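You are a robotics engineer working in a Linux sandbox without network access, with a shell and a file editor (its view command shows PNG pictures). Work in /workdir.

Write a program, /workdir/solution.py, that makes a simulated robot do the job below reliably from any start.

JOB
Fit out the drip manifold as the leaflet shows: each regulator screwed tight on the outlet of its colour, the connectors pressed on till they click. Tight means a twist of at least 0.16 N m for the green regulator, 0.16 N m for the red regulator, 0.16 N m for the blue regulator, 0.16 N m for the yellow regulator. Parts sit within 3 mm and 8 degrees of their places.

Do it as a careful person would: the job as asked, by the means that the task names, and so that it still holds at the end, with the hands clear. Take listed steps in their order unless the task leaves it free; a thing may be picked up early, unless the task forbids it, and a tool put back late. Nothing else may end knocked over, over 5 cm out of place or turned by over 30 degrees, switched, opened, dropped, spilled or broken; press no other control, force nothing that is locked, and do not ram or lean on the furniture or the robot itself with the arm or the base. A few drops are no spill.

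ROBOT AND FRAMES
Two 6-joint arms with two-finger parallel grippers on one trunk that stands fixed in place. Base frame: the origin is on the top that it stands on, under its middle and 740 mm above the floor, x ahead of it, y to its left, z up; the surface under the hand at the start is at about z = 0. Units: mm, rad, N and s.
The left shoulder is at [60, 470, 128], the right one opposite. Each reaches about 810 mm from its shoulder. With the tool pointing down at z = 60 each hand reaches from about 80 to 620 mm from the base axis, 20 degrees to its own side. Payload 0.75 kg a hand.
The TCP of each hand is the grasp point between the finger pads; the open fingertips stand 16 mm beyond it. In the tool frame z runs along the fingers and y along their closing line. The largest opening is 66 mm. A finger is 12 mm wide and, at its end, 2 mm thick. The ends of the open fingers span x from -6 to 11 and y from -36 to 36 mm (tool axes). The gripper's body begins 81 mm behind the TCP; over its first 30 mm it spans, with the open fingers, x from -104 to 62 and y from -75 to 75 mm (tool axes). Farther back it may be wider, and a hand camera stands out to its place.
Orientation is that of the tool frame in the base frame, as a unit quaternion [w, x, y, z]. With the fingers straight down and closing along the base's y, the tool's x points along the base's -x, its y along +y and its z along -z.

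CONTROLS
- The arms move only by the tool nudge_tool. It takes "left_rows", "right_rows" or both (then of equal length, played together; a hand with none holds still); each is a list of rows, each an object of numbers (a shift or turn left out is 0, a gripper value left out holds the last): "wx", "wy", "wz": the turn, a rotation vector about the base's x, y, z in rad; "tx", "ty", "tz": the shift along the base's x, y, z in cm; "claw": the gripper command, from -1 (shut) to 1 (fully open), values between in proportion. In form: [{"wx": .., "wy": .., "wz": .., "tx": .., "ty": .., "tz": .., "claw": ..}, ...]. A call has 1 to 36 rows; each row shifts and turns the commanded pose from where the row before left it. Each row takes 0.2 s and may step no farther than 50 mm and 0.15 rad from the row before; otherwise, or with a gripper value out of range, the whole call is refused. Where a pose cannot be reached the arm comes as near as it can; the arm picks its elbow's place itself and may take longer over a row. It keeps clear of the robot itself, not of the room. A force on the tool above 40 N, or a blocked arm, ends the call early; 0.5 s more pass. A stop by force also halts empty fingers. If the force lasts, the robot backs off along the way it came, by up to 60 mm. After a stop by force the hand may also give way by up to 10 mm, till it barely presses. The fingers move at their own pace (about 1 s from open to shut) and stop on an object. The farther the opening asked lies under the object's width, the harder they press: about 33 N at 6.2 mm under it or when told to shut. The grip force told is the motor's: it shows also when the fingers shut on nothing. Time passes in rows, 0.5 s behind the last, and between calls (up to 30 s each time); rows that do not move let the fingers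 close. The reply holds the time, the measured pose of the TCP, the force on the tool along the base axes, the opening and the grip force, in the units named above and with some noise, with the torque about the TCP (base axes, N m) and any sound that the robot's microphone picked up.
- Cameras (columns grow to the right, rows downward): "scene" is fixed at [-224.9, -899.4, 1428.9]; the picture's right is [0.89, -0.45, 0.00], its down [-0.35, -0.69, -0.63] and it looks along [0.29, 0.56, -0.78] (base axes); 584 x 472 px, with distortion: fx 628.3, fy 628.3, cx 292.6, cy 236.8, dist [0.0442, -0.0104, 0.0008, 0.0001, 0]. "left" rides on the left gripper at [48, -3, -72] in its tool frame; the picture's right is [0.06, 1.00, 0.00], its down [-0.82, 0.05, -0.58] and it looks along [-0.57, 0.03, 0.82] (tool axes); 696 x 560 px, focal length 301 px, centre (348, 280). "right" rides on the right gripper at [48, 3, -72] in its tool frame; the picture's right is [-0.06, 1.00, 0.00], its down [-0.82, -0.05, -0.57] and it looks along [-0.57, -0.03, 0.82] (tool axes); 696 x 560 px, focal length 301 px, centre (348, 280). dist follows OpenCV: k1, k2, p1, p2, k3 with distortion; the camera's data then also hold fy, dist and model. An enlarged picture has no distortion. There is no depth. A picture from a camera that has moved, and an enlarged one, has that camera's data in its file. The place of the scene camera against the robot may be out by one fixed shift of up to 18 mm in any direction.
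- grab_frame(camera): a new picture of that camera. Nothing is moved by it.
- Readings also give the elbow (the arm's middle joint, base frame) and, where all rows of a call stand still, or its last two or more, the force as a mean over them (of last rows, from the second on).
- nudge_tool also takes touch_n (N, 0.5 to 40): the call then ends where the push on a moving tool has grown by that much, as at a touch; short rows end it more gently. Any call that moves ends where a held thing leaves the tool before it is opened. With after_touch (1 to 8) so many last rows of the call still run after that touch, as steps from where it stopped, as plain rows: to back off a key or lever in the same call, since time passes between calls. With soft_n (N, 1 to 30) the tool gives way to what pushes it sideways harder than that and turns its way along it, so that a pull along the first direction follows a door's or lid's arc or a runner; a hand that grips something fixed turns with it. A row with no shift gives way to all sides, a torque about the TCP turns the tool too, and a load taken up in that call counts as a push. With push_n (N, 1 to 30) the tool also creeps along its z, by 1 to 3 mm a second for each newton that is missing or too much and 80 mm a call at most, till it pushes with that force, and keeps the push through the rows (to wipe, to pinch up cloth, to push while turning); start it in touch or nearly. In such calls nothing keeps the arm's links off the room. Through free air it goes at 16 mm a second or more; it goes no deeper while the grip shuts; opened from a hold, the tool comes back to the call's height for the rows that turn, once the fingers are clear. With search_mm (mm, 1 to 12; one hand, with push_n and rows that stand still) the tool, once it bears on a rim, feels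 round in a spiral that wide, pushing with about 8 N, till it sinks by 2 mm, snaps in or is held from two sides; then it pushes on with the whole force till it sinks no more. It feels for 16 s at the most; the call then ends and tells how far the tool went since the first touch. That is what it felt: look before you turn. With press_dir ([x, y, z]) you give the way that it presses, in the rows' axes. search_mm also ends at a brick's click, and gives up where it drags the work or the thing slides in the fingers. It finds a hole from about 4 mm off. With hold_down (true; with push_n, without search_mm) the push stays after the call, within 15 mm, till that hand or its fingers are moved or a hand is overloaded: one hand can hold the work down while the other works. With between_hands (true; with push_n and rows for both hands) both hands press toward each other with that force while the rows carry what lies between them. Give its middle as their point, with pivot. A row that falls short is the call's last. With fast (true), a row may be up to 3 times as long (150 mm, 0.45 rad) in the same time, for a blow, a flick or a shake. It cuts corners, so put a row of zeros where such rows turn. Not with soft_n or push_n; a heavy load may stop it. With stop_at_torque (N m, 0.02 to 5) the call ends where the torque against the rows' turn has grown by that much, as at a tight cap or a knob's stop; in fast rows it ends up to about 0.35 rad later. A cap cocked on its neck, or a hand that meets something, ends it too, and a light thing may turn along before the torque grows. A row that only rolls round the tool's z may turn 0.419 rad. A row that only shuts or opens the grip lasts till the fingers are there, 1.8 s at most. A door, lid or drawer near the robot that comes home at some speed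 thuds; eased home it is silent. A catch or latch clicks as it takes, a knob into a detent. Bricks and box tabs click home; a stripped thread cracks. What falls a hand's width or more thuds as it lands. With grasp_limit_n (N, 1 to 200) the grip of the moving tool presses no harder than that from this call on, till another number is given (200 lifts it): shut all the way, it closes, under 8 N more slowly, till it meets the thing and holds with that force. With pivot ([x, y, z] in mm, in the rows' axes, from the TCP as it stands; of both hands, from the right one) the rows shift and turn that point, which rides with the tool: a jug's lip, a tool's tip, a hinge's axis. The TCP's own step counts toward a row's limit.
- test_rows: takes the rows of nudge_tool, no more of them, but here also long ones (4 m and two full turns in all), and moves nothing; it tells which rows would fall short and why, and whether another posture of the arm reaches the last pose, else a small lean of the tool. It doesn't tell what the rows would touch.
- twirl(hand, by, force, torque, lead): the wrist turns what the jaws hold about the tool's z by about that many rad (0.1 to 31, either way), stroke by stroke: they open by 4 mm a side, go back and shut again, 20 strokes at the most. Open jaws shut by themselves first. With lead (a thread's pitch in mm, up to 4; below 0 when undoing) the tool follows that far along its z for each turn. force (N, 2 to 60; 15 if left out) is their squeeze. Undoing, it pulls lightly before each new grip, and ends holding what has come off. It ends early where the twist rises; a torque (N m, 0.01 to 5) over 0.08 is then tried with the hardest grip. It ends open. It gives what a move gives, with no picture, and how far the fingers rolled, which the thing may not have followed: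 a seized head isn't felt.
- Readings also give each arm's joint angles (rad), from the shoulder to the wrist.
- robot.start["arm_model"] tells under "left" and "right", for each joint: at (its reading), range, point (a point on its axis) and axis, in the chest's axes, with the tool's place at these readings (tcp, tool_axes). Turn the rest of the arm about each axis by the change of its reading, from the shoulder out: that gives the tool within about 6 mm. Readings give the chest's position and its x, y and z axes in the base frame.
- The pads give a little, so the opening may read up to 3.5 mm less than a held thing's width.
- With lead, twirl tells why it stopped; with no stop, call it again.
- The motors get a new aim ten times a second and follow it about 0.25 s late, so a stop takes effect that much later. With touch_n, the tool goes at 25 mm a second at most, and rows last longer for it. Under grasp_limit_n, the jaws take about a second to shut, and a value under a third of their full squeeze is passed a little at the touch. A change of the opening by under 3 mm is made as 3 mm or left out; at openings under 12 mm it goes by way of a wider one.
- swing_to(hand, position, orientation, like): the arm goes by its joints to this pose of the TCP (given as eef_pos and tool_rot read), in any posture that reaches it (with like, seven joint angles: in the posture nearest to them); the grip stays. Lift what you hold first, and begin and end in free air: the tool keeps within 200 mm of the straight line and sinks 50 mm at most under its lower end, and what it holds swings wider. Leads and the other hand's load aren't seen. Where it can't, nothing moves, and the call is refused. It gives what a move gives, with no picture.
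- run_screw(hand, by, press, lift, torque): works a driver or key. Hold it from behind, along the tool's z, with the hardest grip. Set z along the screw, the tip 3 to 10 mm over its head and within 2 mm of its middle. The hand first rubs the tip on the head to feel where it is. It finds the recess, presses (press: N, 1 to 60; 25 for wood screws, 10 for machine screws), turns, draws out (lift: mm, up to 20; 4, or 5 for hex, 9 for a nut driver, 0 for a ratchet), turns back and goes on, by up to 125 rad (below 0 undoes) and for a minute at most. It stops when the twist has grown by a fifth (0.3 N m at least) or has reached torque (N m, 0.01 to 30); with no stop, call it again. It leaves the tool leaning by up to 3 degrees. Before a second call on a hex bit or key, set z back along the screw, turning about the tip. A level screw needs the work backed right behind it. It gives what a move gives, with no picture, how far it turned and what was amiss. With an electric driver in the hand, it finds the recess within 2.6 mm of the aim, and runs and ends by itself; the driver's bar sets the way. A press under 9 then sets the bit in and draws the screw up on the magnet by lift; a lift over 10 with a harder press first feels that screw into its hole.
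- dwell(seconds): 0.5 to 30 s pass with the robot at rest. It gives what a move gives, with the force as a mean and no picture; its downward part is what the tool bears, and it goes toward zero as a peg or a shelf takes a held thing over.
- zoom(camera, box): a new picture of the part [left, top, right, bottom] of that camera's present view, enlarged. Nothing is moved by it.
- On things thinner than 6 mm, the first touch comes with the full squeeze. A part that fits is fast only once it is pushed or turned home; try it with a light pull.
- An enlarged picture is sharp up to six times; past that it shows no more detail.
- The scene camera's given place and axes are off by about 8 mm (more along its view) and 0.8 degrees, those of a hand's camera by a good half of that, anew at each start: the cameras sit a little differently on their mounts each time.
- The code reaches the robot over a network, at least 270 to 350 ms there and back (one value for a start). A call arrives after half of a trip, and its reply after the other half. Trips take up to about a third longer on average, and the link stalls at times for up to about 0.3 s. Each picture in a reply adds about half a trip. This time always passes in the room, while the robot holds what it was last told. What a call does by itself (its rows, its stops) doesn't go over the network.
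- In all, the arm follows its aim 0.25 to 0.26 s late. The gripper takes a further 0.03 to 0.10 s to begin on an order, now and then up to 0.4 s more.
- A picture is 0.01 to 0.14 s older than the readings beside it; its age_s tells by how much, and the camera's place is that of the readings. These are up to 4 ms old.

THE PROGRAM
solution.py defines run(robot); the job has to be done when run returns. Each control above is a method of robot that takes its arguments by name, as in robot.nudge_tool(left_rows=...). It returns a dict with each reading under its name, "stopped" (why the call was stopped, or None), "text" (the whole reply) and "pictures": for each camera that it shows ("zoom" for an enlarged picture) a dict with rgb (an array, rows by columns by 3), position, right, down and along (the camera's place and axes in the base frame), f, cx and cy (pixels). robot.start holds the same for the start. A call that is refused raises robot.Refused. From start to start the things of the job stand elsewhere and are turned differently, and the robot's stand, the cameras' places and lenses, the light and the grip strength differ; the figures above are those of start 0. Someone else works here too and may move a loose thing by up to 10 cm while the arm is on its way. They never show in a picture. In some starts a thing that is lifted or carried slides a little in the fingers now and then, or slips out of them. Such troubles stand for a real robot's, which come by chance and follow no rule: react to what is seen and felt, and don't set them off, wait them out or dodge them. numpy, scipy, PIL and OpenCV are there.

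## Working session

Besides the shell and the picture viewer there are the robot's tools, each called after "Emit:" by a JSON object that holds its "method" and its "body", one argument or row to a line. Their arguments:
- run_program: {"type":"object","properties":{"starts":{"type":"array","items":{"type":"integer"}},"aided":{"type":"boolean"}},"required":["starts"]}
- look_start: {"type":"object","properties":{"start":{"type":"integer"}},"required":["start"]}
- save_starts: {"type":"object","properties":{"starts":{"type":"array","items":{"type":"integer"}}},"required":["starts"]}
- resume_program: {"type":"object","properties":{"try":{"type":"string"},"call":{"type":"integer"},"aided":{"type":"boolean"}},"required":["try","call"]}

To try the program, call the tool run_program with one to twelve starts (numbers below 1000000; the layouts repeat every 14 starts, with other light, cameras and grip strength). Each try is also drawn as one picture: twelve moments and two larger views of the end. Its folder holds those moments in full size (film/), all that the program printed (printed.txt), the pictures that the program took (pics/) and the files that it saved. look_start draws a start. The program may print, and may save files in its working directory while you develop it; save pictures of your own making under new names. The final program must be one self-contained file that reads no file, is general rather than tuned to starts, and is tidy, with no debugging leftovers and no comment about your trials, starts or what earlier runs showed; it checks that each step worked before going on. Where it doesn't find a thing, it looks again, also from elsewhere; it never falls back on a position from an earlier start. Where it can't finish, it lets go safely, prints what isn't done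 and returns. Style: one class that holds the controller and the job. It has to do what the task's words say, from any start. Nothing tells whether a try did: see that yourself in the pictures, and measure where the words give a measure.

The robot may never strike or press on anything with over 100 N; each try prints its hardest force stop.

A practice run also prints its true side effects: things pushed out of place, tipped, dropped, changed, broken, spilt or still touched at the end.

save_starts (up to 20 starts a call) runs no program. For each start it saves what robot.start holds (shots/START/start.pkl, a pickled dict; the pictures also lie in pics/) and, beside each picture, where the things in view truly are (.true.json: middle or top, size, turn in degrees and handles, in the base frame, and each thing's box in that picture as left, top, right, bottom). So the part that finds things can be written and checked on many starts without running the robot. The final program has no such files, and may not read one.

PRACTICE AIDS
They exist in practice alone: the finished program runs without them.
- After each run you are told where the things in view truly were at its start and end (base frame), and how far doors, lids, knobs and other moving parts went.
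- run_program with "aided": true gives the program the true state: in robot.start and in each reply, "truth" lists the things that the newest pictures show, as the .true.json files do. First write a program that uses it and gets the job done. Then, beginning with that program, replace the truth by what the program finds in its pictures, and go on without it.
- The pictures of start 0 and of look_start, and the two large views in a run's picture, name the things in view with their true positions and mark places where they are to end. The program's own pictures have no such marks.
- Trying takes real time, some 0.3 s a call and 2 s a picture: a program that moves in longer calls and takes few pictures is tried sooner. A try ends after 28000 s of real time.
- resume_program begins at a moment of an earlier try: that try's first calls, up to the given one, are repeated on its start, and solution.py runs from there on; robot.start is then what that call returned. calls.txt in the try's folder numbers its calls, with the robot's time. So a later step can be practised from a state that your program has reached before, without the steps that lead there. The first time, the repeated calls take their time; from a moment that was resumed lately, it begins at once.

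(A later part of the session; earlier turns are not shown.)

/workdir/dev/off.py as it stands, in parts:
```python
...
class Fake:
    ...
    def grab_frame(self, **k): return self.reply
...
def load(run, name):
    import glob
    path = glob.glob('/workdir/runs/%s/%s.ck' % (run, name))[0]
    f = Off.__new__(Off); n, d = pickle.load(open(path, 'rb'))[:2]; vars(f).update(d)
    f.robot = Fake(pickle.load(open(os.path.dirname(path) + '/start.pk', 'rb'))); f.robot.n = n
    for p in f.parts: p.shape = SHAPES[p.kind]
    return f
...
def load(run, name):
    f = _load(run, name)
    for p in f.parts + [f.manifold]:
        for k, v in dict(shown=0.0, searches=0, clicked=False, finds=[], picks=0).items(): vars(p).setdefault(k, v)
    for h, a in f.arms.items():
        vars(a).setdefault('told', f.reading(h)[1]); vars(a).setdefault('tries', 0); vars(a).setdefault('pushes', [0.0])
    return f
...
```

View /workdir/pics/a.png

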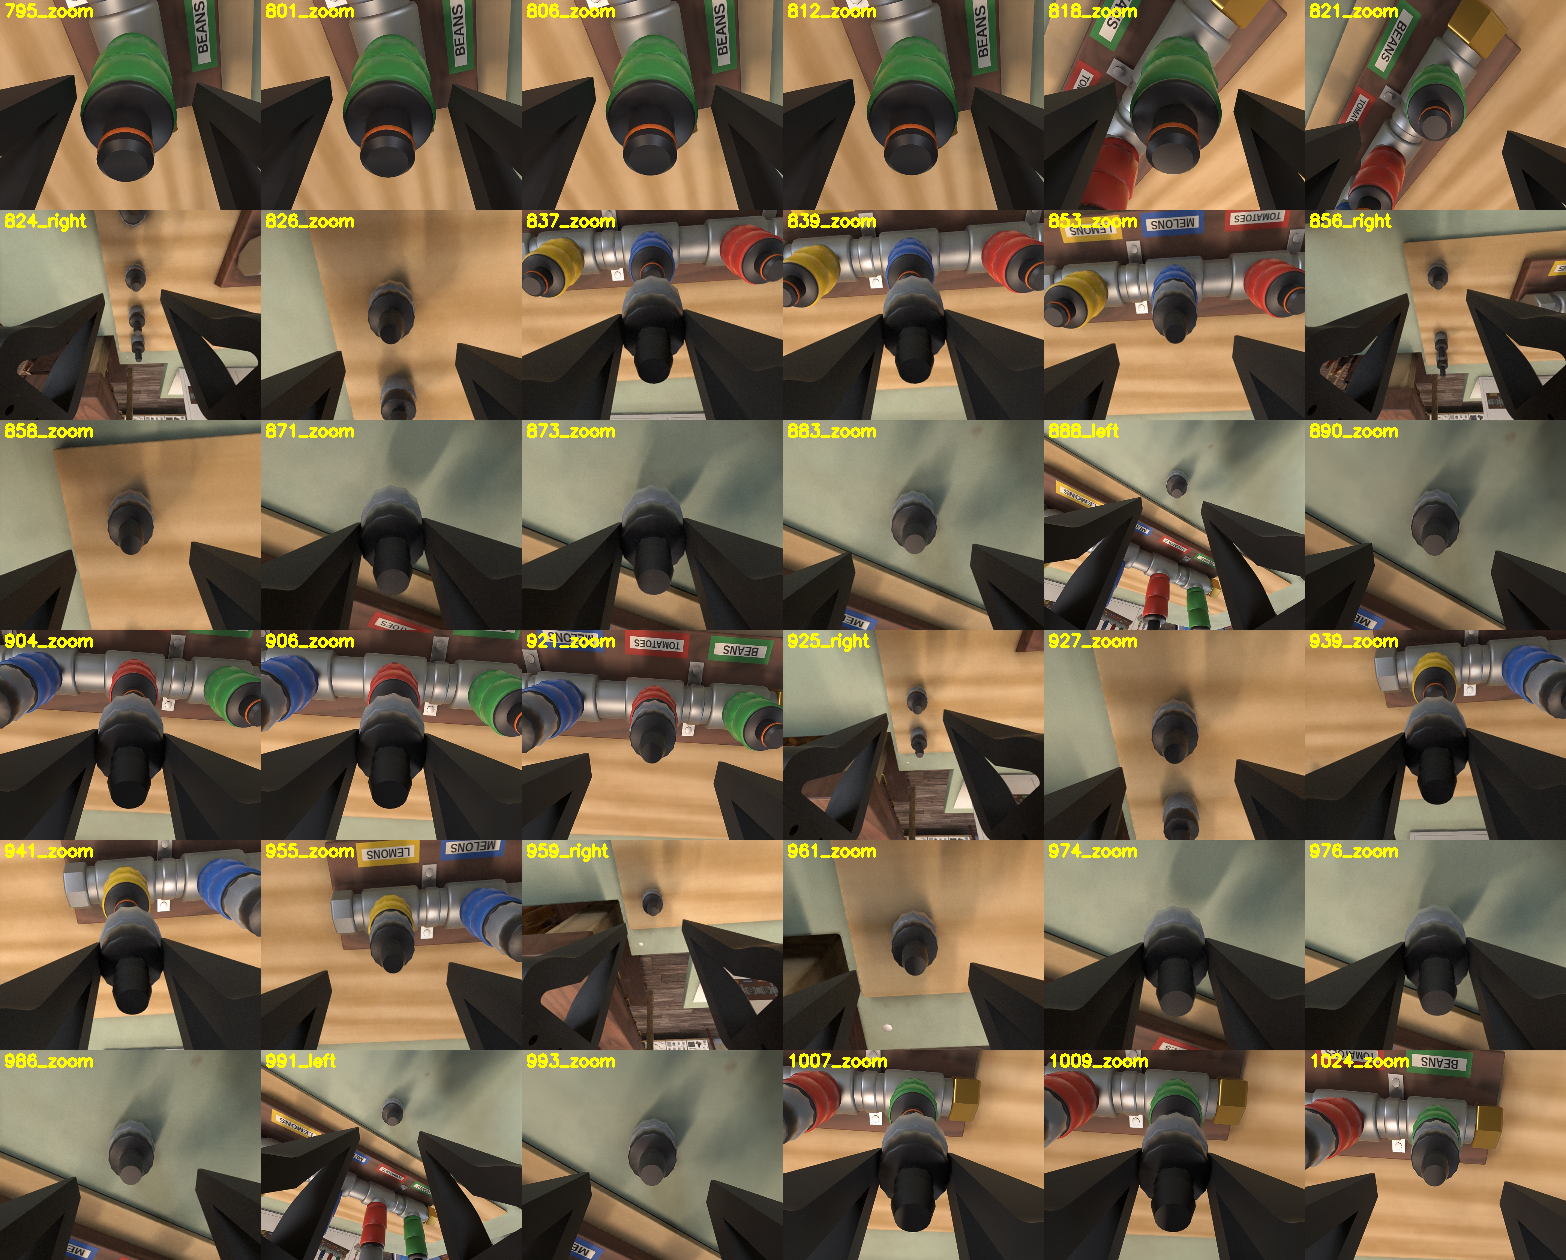

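```bash
cd /workdir; for d in runs/027_*; do echo "$d: $(grep dwell $d/calls.txt | tr '\n' ';')"; done; cat runs/027_start73/pics/955_zoom.json | head -c 900; echo; for s in 62 63; do awk '{print $4}' runs/027_start$s/calls.txt | sort | uniq -c; done; grep -v -E '^[0-9]+ [0-9.]+ s [a-z_]+$' runs/027_*/calls.txt | head
```

```text
runs/027_start62: 
runs/027_start63: 
runs/027_start64: 356 520.0 s dwell;
runs/027_start65: 
runs/027_start66: 
runs/027_start67: 
runs/027_start68: 124 171.3 s dwell;520 814.7 s dwell;
runs/027_start69: 
runs/027_start70: 
runs/027_start71: 404 591.8 s dwell;
runs/027_start72: 209 294.5 s dwell;
runs/027_start73: 252 348.1 s dwell;617 995.2 s dwell;
{"position": [232.8, -98.4, 289.7], "right": [0.0118, 0.9988, -0.0469], "down": [0.7938, 0.0192, 0.6079], "along": [0.608, -0.0444, -0.7926], "f": 601.7, "cx": 330.0, "cy": 464.0, "age_s": 0.109}
     35 grab_frame
    773 nudge_tool
    136 zoom
     35 grab_frame
    764 nudge_tool
    136 zoom
```

```bash
cd /workdir; cat > dev/around.py <<'EOF'
import cv2, glob, os, sys, numpy as np
rows = []
for run in sys.argv[1:]:
    calls = [l.split() for l in open('/workdir/runs/%s/calls.txt' % run)]
    shots = [int(c[0]) for c in calls if c[3] in ('grab_frame', 'zoom')]
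    fs = sorted(glob.glob('/workdir/runs/%s/pics/*.png' % run), key=lambda f: int(os.path.basename(f).split('_')[0]))
    fs = fs[len(fs) - len(shots):]
    for c in calls:
        if c[3] == 'dwell':
            n = int(c[0]); k = sum(s < n for s in shots); ims = []
            print(run, n, ' '.join('%s:%s%s' % (x[0], x[3][0], x[1]) for x in calls[n - 14:n + 12]))
            for j in range(k - 3, k + 4):
                im = cv2.resize(cv2.imread(fs[j]), (261, 210))
                cv2.putText(im, '%s %d%s' % (run[-2:], shots[j], ' after' if j >= k else ''), (4, 16), 0, 0.55, (0, 255, 255), 2); ims.append(im)
            rows.append(np.concatenate(ims, 1))
cv2.imwrite('/workdir/pics/a.png', np.concatenate(rows))
EOF
python3 dev/around.py 027_start64 027_start68 027_start71 027_start72 027_start73
```

```text
027_start64 356 343:n500.3 344:g500.7 345:n502.6 346:z502.9 347:n504.7 348:n506.1 349:n507.4 350:n508.7 351:n509.7 352:n510.8 353:n512.1 354:n515.0 355:n517.6 356:d520.0 357:n521.1 358:n522.1 359:n523.8 360:n526.3 361:n527.3 362:n529.8 363:g530.1 364:z530.8 365:n533.7 366:n535.4 367:g535.7 368:n537.6
027_start68 124 111:n155.3 112:z155.6 113:n157.5 114:z157.9 115:n159.5 116:n161.0 117:n162.2 118:n163.4 119:n164.5 120:n165.5 121:n166.5 122:n167.8 123:n169.0 124:d171.3 125:n172.6 126:n173.6 127:n176.1 128:n177.4 129:z177.7 130:n179.7 131:z180.1 132:n181.9 133:n183.1 134:n184.5 135:n185.8 136:n187.1
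027_start68 520 507:n795.2 508:n798.5 509:n800.5 510:n801.7 511:z802.0 512:n804.0 513:z804.3 514:n806.2 515:n807.4 516:n808.6 517:n809.9 518:n811.1 519:n812.4 520:d814.7 521:n815.7 522:n816.9 523:n819.0 524:n820.0 525:n821.1 526:z821.4 527:n823.2 528:z823.5 529:n825.1 530:n826.1 531:n827.5 532:n828.7
027_start71 404 391:n571.5 392:n572.8 393:n573.9 394:n575.3 395:n577.4 396:n578.6 397:z579.0 398:n580.7 399:n583.4 400:n586.2 401:g586.5 402:n588.8 403:z589.1 404:d591.8 405:n592.8 406:n593.9 407:n595.0 408:n597.5 409:n598.5 410:n600.0 411:g600.3 412:z601.2 413:n604.1 414:n605.4 415:g605.7 416:n607.7
027_start72 209 196:n274.0 197:n275.8 198:g276.2 199:n278.2 200:z278.5 201:n280.3 202:n281.5 203:n282.8 204:n284.0 205:n285.2 206:n286.3 207:n289.3 208:n292.2 209:d294.5 210:n295.7 211:n296.8 212:n298.4 213:n300.5 214:n301.6 215:n304.1 216:g304.4 217:z305.2 218:n308.4 219:n310.0 220:g310.3 221:n312.2
027_start73 252 239:n327.7 240:n328.7 241:n330.1 242:n331.7 243:n333.0 244:z333.2 245:n335.7 246:n338.6 247:n341.2 248:n342.8 249:g343.0 250:n345.2 251:z345.5 252:d348.1 253:n349.6 254:n352.8 255:n353.8 256:n354.8 257:n355.8 258:n357.4 259:g357.7 260:z358.4 261:n360.3 262:n362.1 263:g362.4 264:n364.3
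027_start73 617 604:n976.0 605:n979.3 606:n981.3 607:n982.7 608:z983.0 609:n984.8 610:z985.1 611:n986.9 612:n988.0 613:n989.2 614:n990.5 615:n991.6 616:n992.9 617:d995.2 618:n996.2 619:n997.2 620:n999.2 621:n1000.2 622:n1001.2 623:z1001.5 624:n1003.2 625:z1003.5 626:n1005.3 627:n1006.5 628:n1007.7 629:n1008.9
```

View /workdir/pics/a.png

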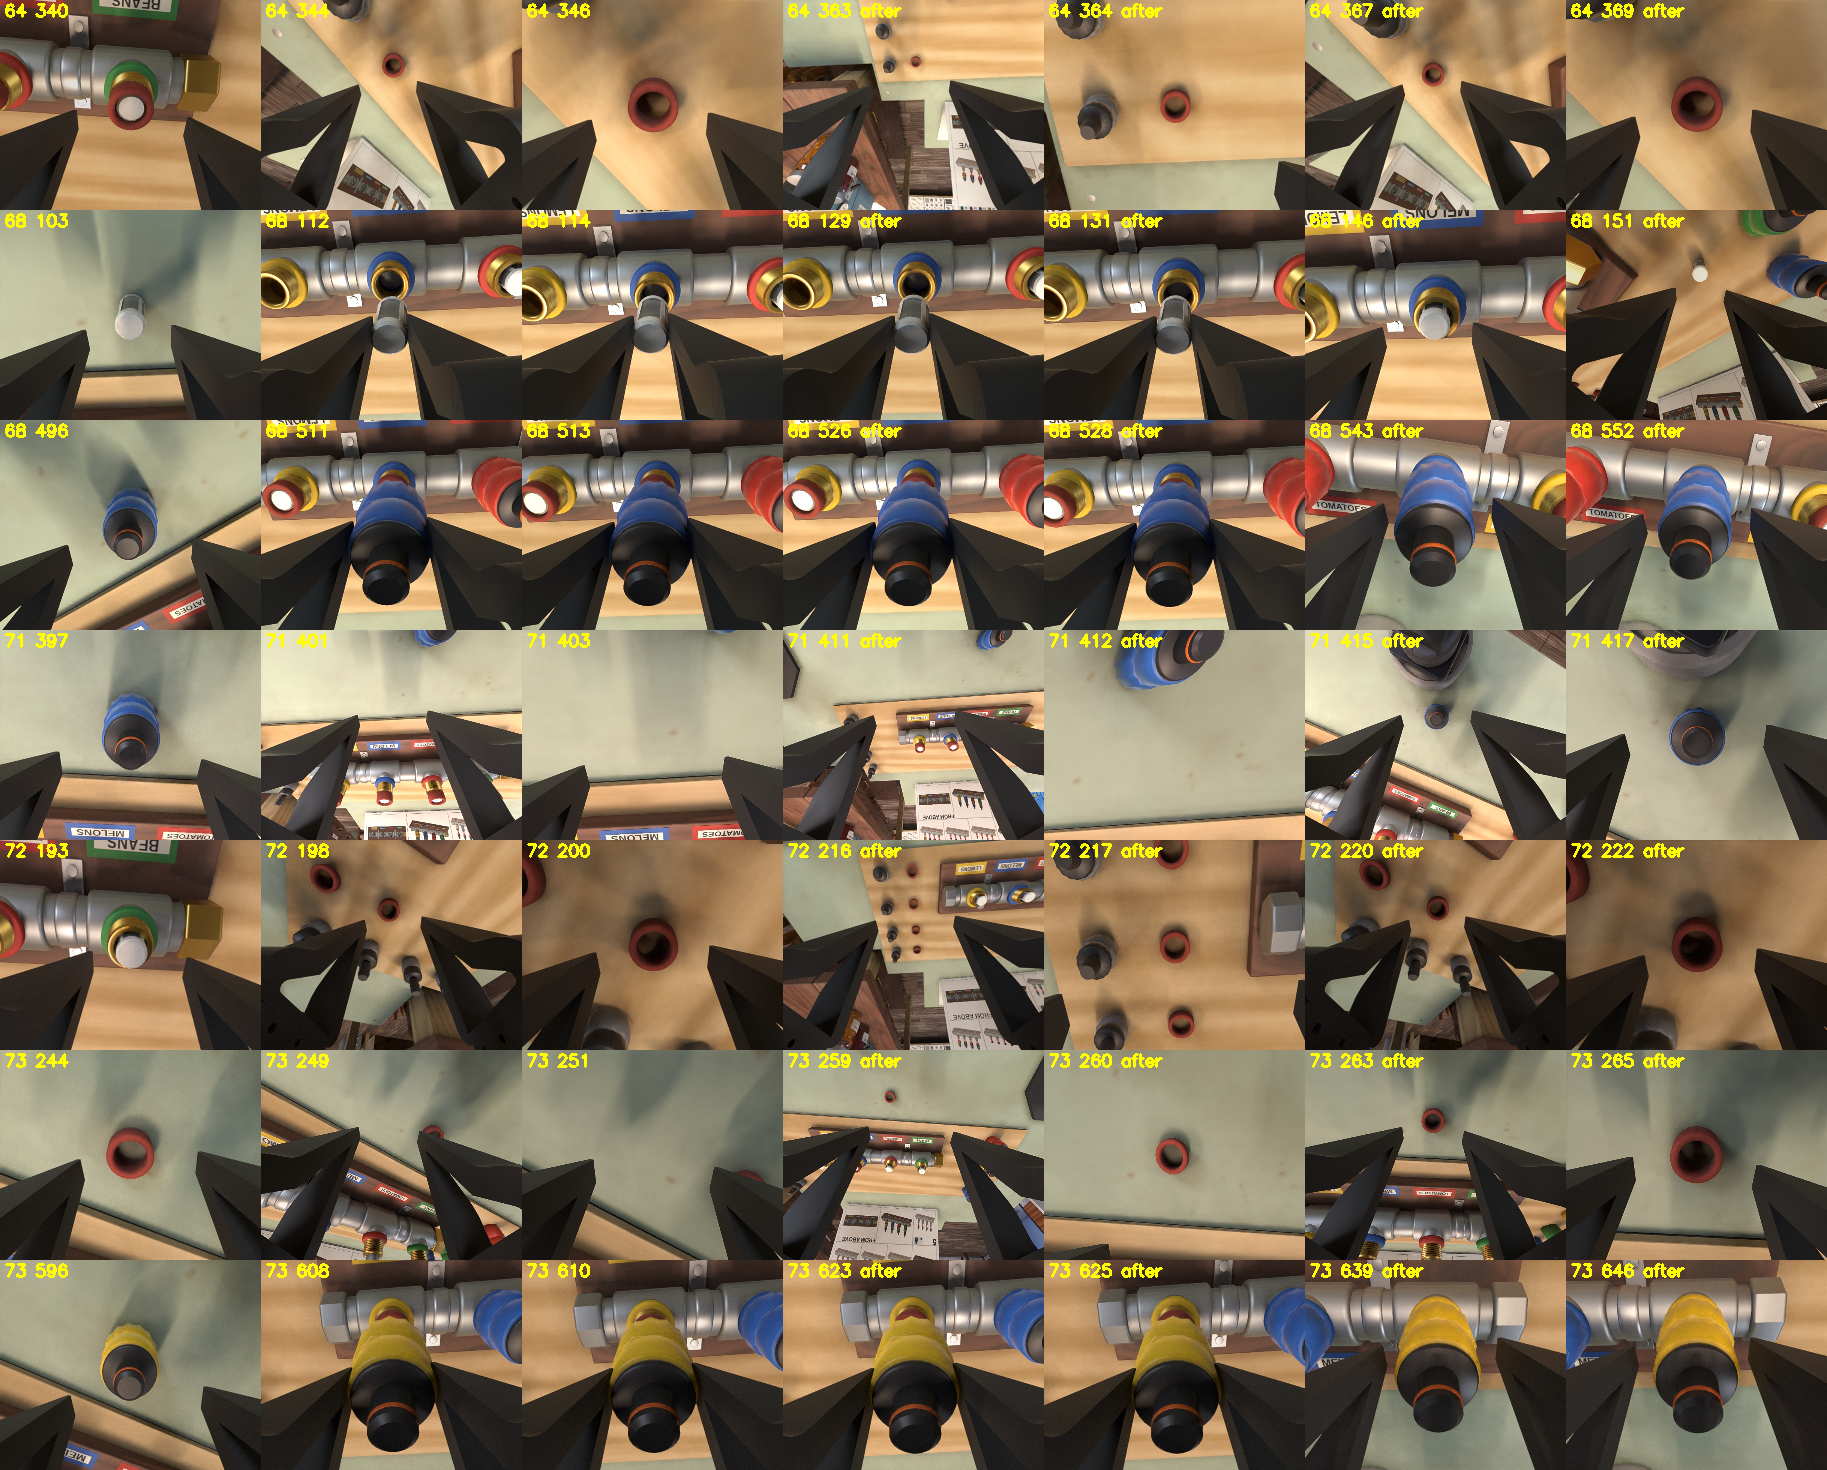

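```bash
cd /workdir; cp solution.py final_solution.bak; python3 - <<'EOF'
import cv2, glob, os, json, numpy as np
rows = []
for run in sorted(glob.glob('/workdir/runs/027_*')):
    fs = sorted(glob.glob(run + '/pics/*.png'), key=lambda f: int(os.path.basename(f).split('_')[0]))
    pick = []
    for a, b, c, d in zip(fs, fs[1:], fs[2:], fs[3:]):
        if all('zoom' in x for x in (a, b, c)) and 'zoom' not in d and int(os.path.basename(c).split('_')[0]) > 60:
            j = json.load(open(c[:-4] + '.json')); p = j['position']
            if 190 < p[0] < 300 and abs(p[1]) < 200: pick.append(c)
    ims = []
    for f in pick[4:8]:
        im = cv2.resize(cv2.imread(f)[110:450, 170:530], (180, 170)); cv2.putText(im, run[-2:] + ' ' + os.path.basename(f).split('_')[0], (4, 16), 0, 0.5, (0, 255, 255), 2); ims.append(im)
    rows.append(np.concatenate(ims, 1))
cv2.imwrite('/workdir/pics/a.png', np.concatenate([np.concatenate(rows[i:i + 2], 1) for i in range(0, 12, 2)]))
EOF
cat > solution.py <<'EOF'
def run(robot):
    robot.nudge_tool(left_rows=[{"tz": 2.0, "tx": 1.0}] * 8)
    robot.nudge_tool(right_rows=[{"tz": 1.5}] * 6 + [{"ty": 2.5, "tx": -0.3}] * 10)
    robot.grab_frame(camera="right")
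    robot.grab_frame(camera="scene")
EOF
```

```text
(no output)
```

View /workdir/pics/a.png

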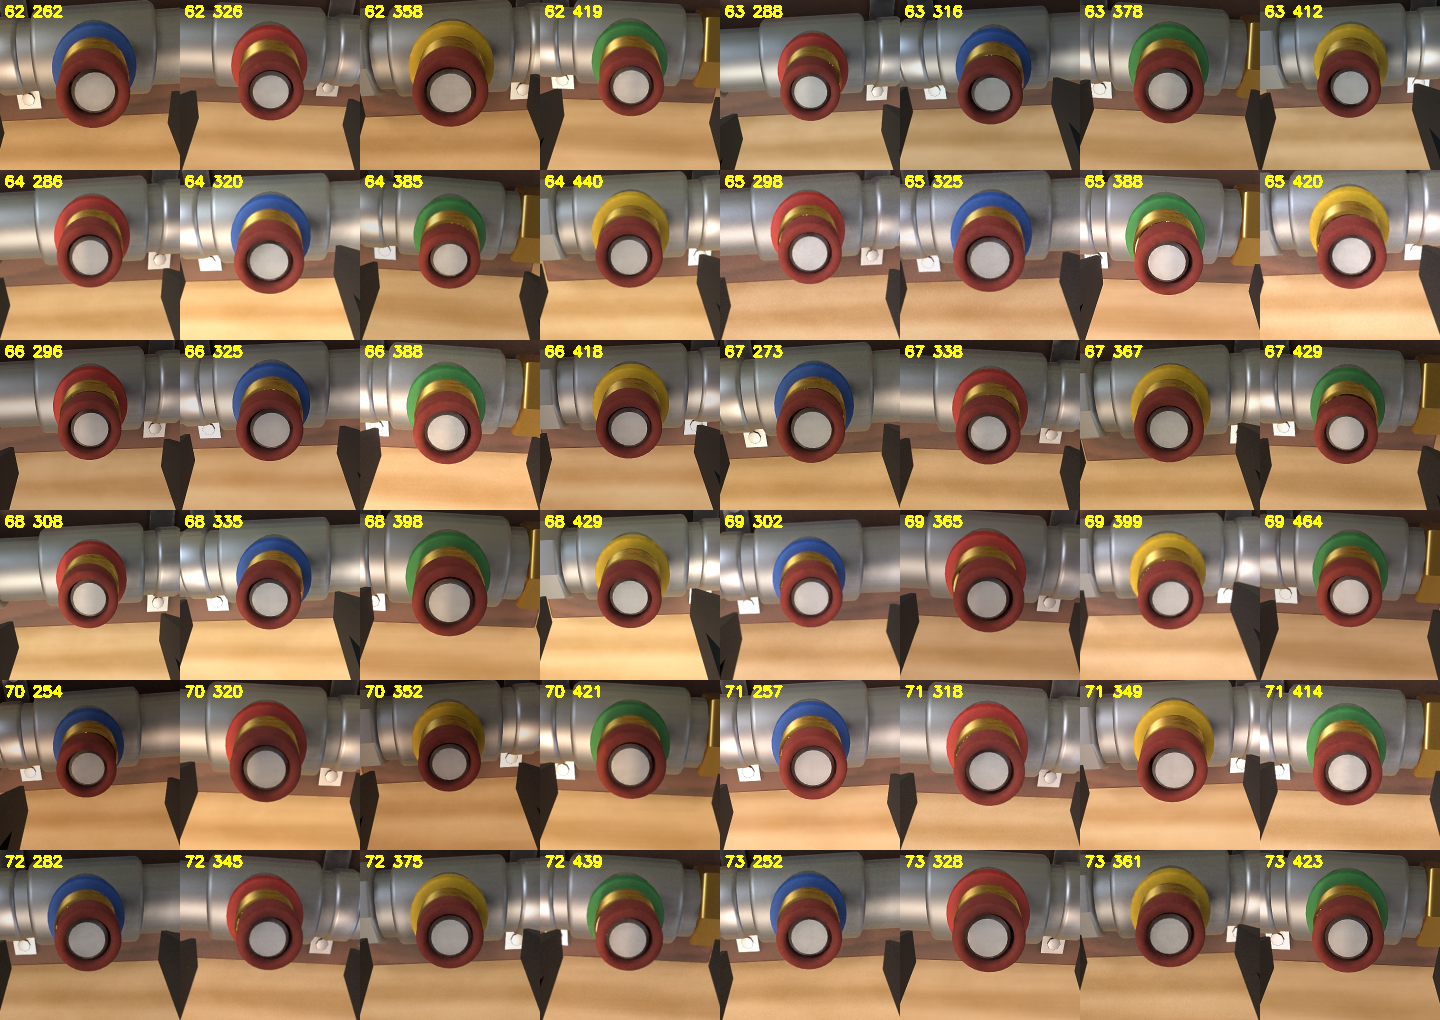

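Emit:
{"method": "resume_program", "body": {
  "try": "027_start73",
  "call": 960
}}

```text
start 73: the program ran to its end; ended at 1620 s after 4 calls; force stops 0; side effects: none; picture: runs/028_start73/film.png
truly, at the start (base frame, mm): gauze strainer middle [230.0, 265.0, 25.0], turned -90.0 degrees; sealing collar middle [230.0, -220.0, 15.0], turned -90.0 degrees; gauze strainer middle [300.0, 265.0, 25.0], turned -90.0 degrees; sealing collar middle [300.0, -220.0, 15.0], turned -90.0 degrees; gauze strainer middle [370.0, 265.0, 25.0], turned -90.0 degrees; sealing collar middle [370.0, -220.0, 15.0], turned -90.0 degrees; gauze strainer middle [440.0, 265.0, 25.0], turned -90.0 degrees; sealing collar middle [440.0, -220.0, 15.0], turned -90.0 degrees; green regulator middle [370.0, 340.0, 44.0], turned -90.0 degrees; red regulator middle [230.0, 340.0, 44.0], turned -90.0 degrees; blue regulator middle [440.0, 340.0, 44.0], turned -90.0 degrees; yellow regulator middle [300.0, 340.0, 44.0], turned -90.0 degrees; hose connector middle [230.0, -285.0, 38.0], turned -90.0 degrees; hose connector middle [300.0, -285.0, 38.0], turned -90.0 degrees; hose connector middle [370.0, -285.0, 38.0], turned -90.0 degrees; hose connector middle [440.0, -285.0, 38.0], turned -90.0 degrees
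truly, at the end (base frame, mm): gauze strainer middle [280.0, 59.0, 85.0], turned -58.0 degrees; gauze strainer middle [279.0, -20.0, 85.0], turned -151.0 degrees; gauze strainer middle [279.0, -101.0, 85.0], turned -44.0 degrees; gauze strainer middle [280.0, 140.0, 85.0], turned -57.0 degrees; sealing collar middle [280.0, 140.0, 97.0], turned -32.0 degrees; green regulator middle [280.0, 140.0, 113.0], turned 88.0 degrees; red regulator middle [280.0, 60.0, 113.0], turned 80.0 degrees; blue regulator middle [280.0, -20.0, 113.0], turned 73.0 degrees; yellow regulator middle [280.0, -100.0, 113.0], turned 79.0 degrees; hose connector middle [280.0, 59.0, 157.0], turned -90.0 degrees; hose connector middle [280.0, -20.0, 157.0], turned -90.0 degrees; hose connector middle [280.0, -100.0, 157.0], turned -77.0 degrees; hose connector middle [280.0, 139.0, 157.0], turned -90.0 degrees; drip manifold middle [272.0, 20.0, 50.0], turned -90.0 degrees; manifold board middle [340.0, 50.0, 5.0], turned -90.0 degrees
```

```bash
cd /workdir; cp final_solution.bak solution.py; md5sum solution.py runs/027_start73/solution.py
```

```text
d12039263b19b5707dda73d1860d3a37  solution.py
d12039263b19b5707dda73d1860d3a37  runs/027_start73/solution.py
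```

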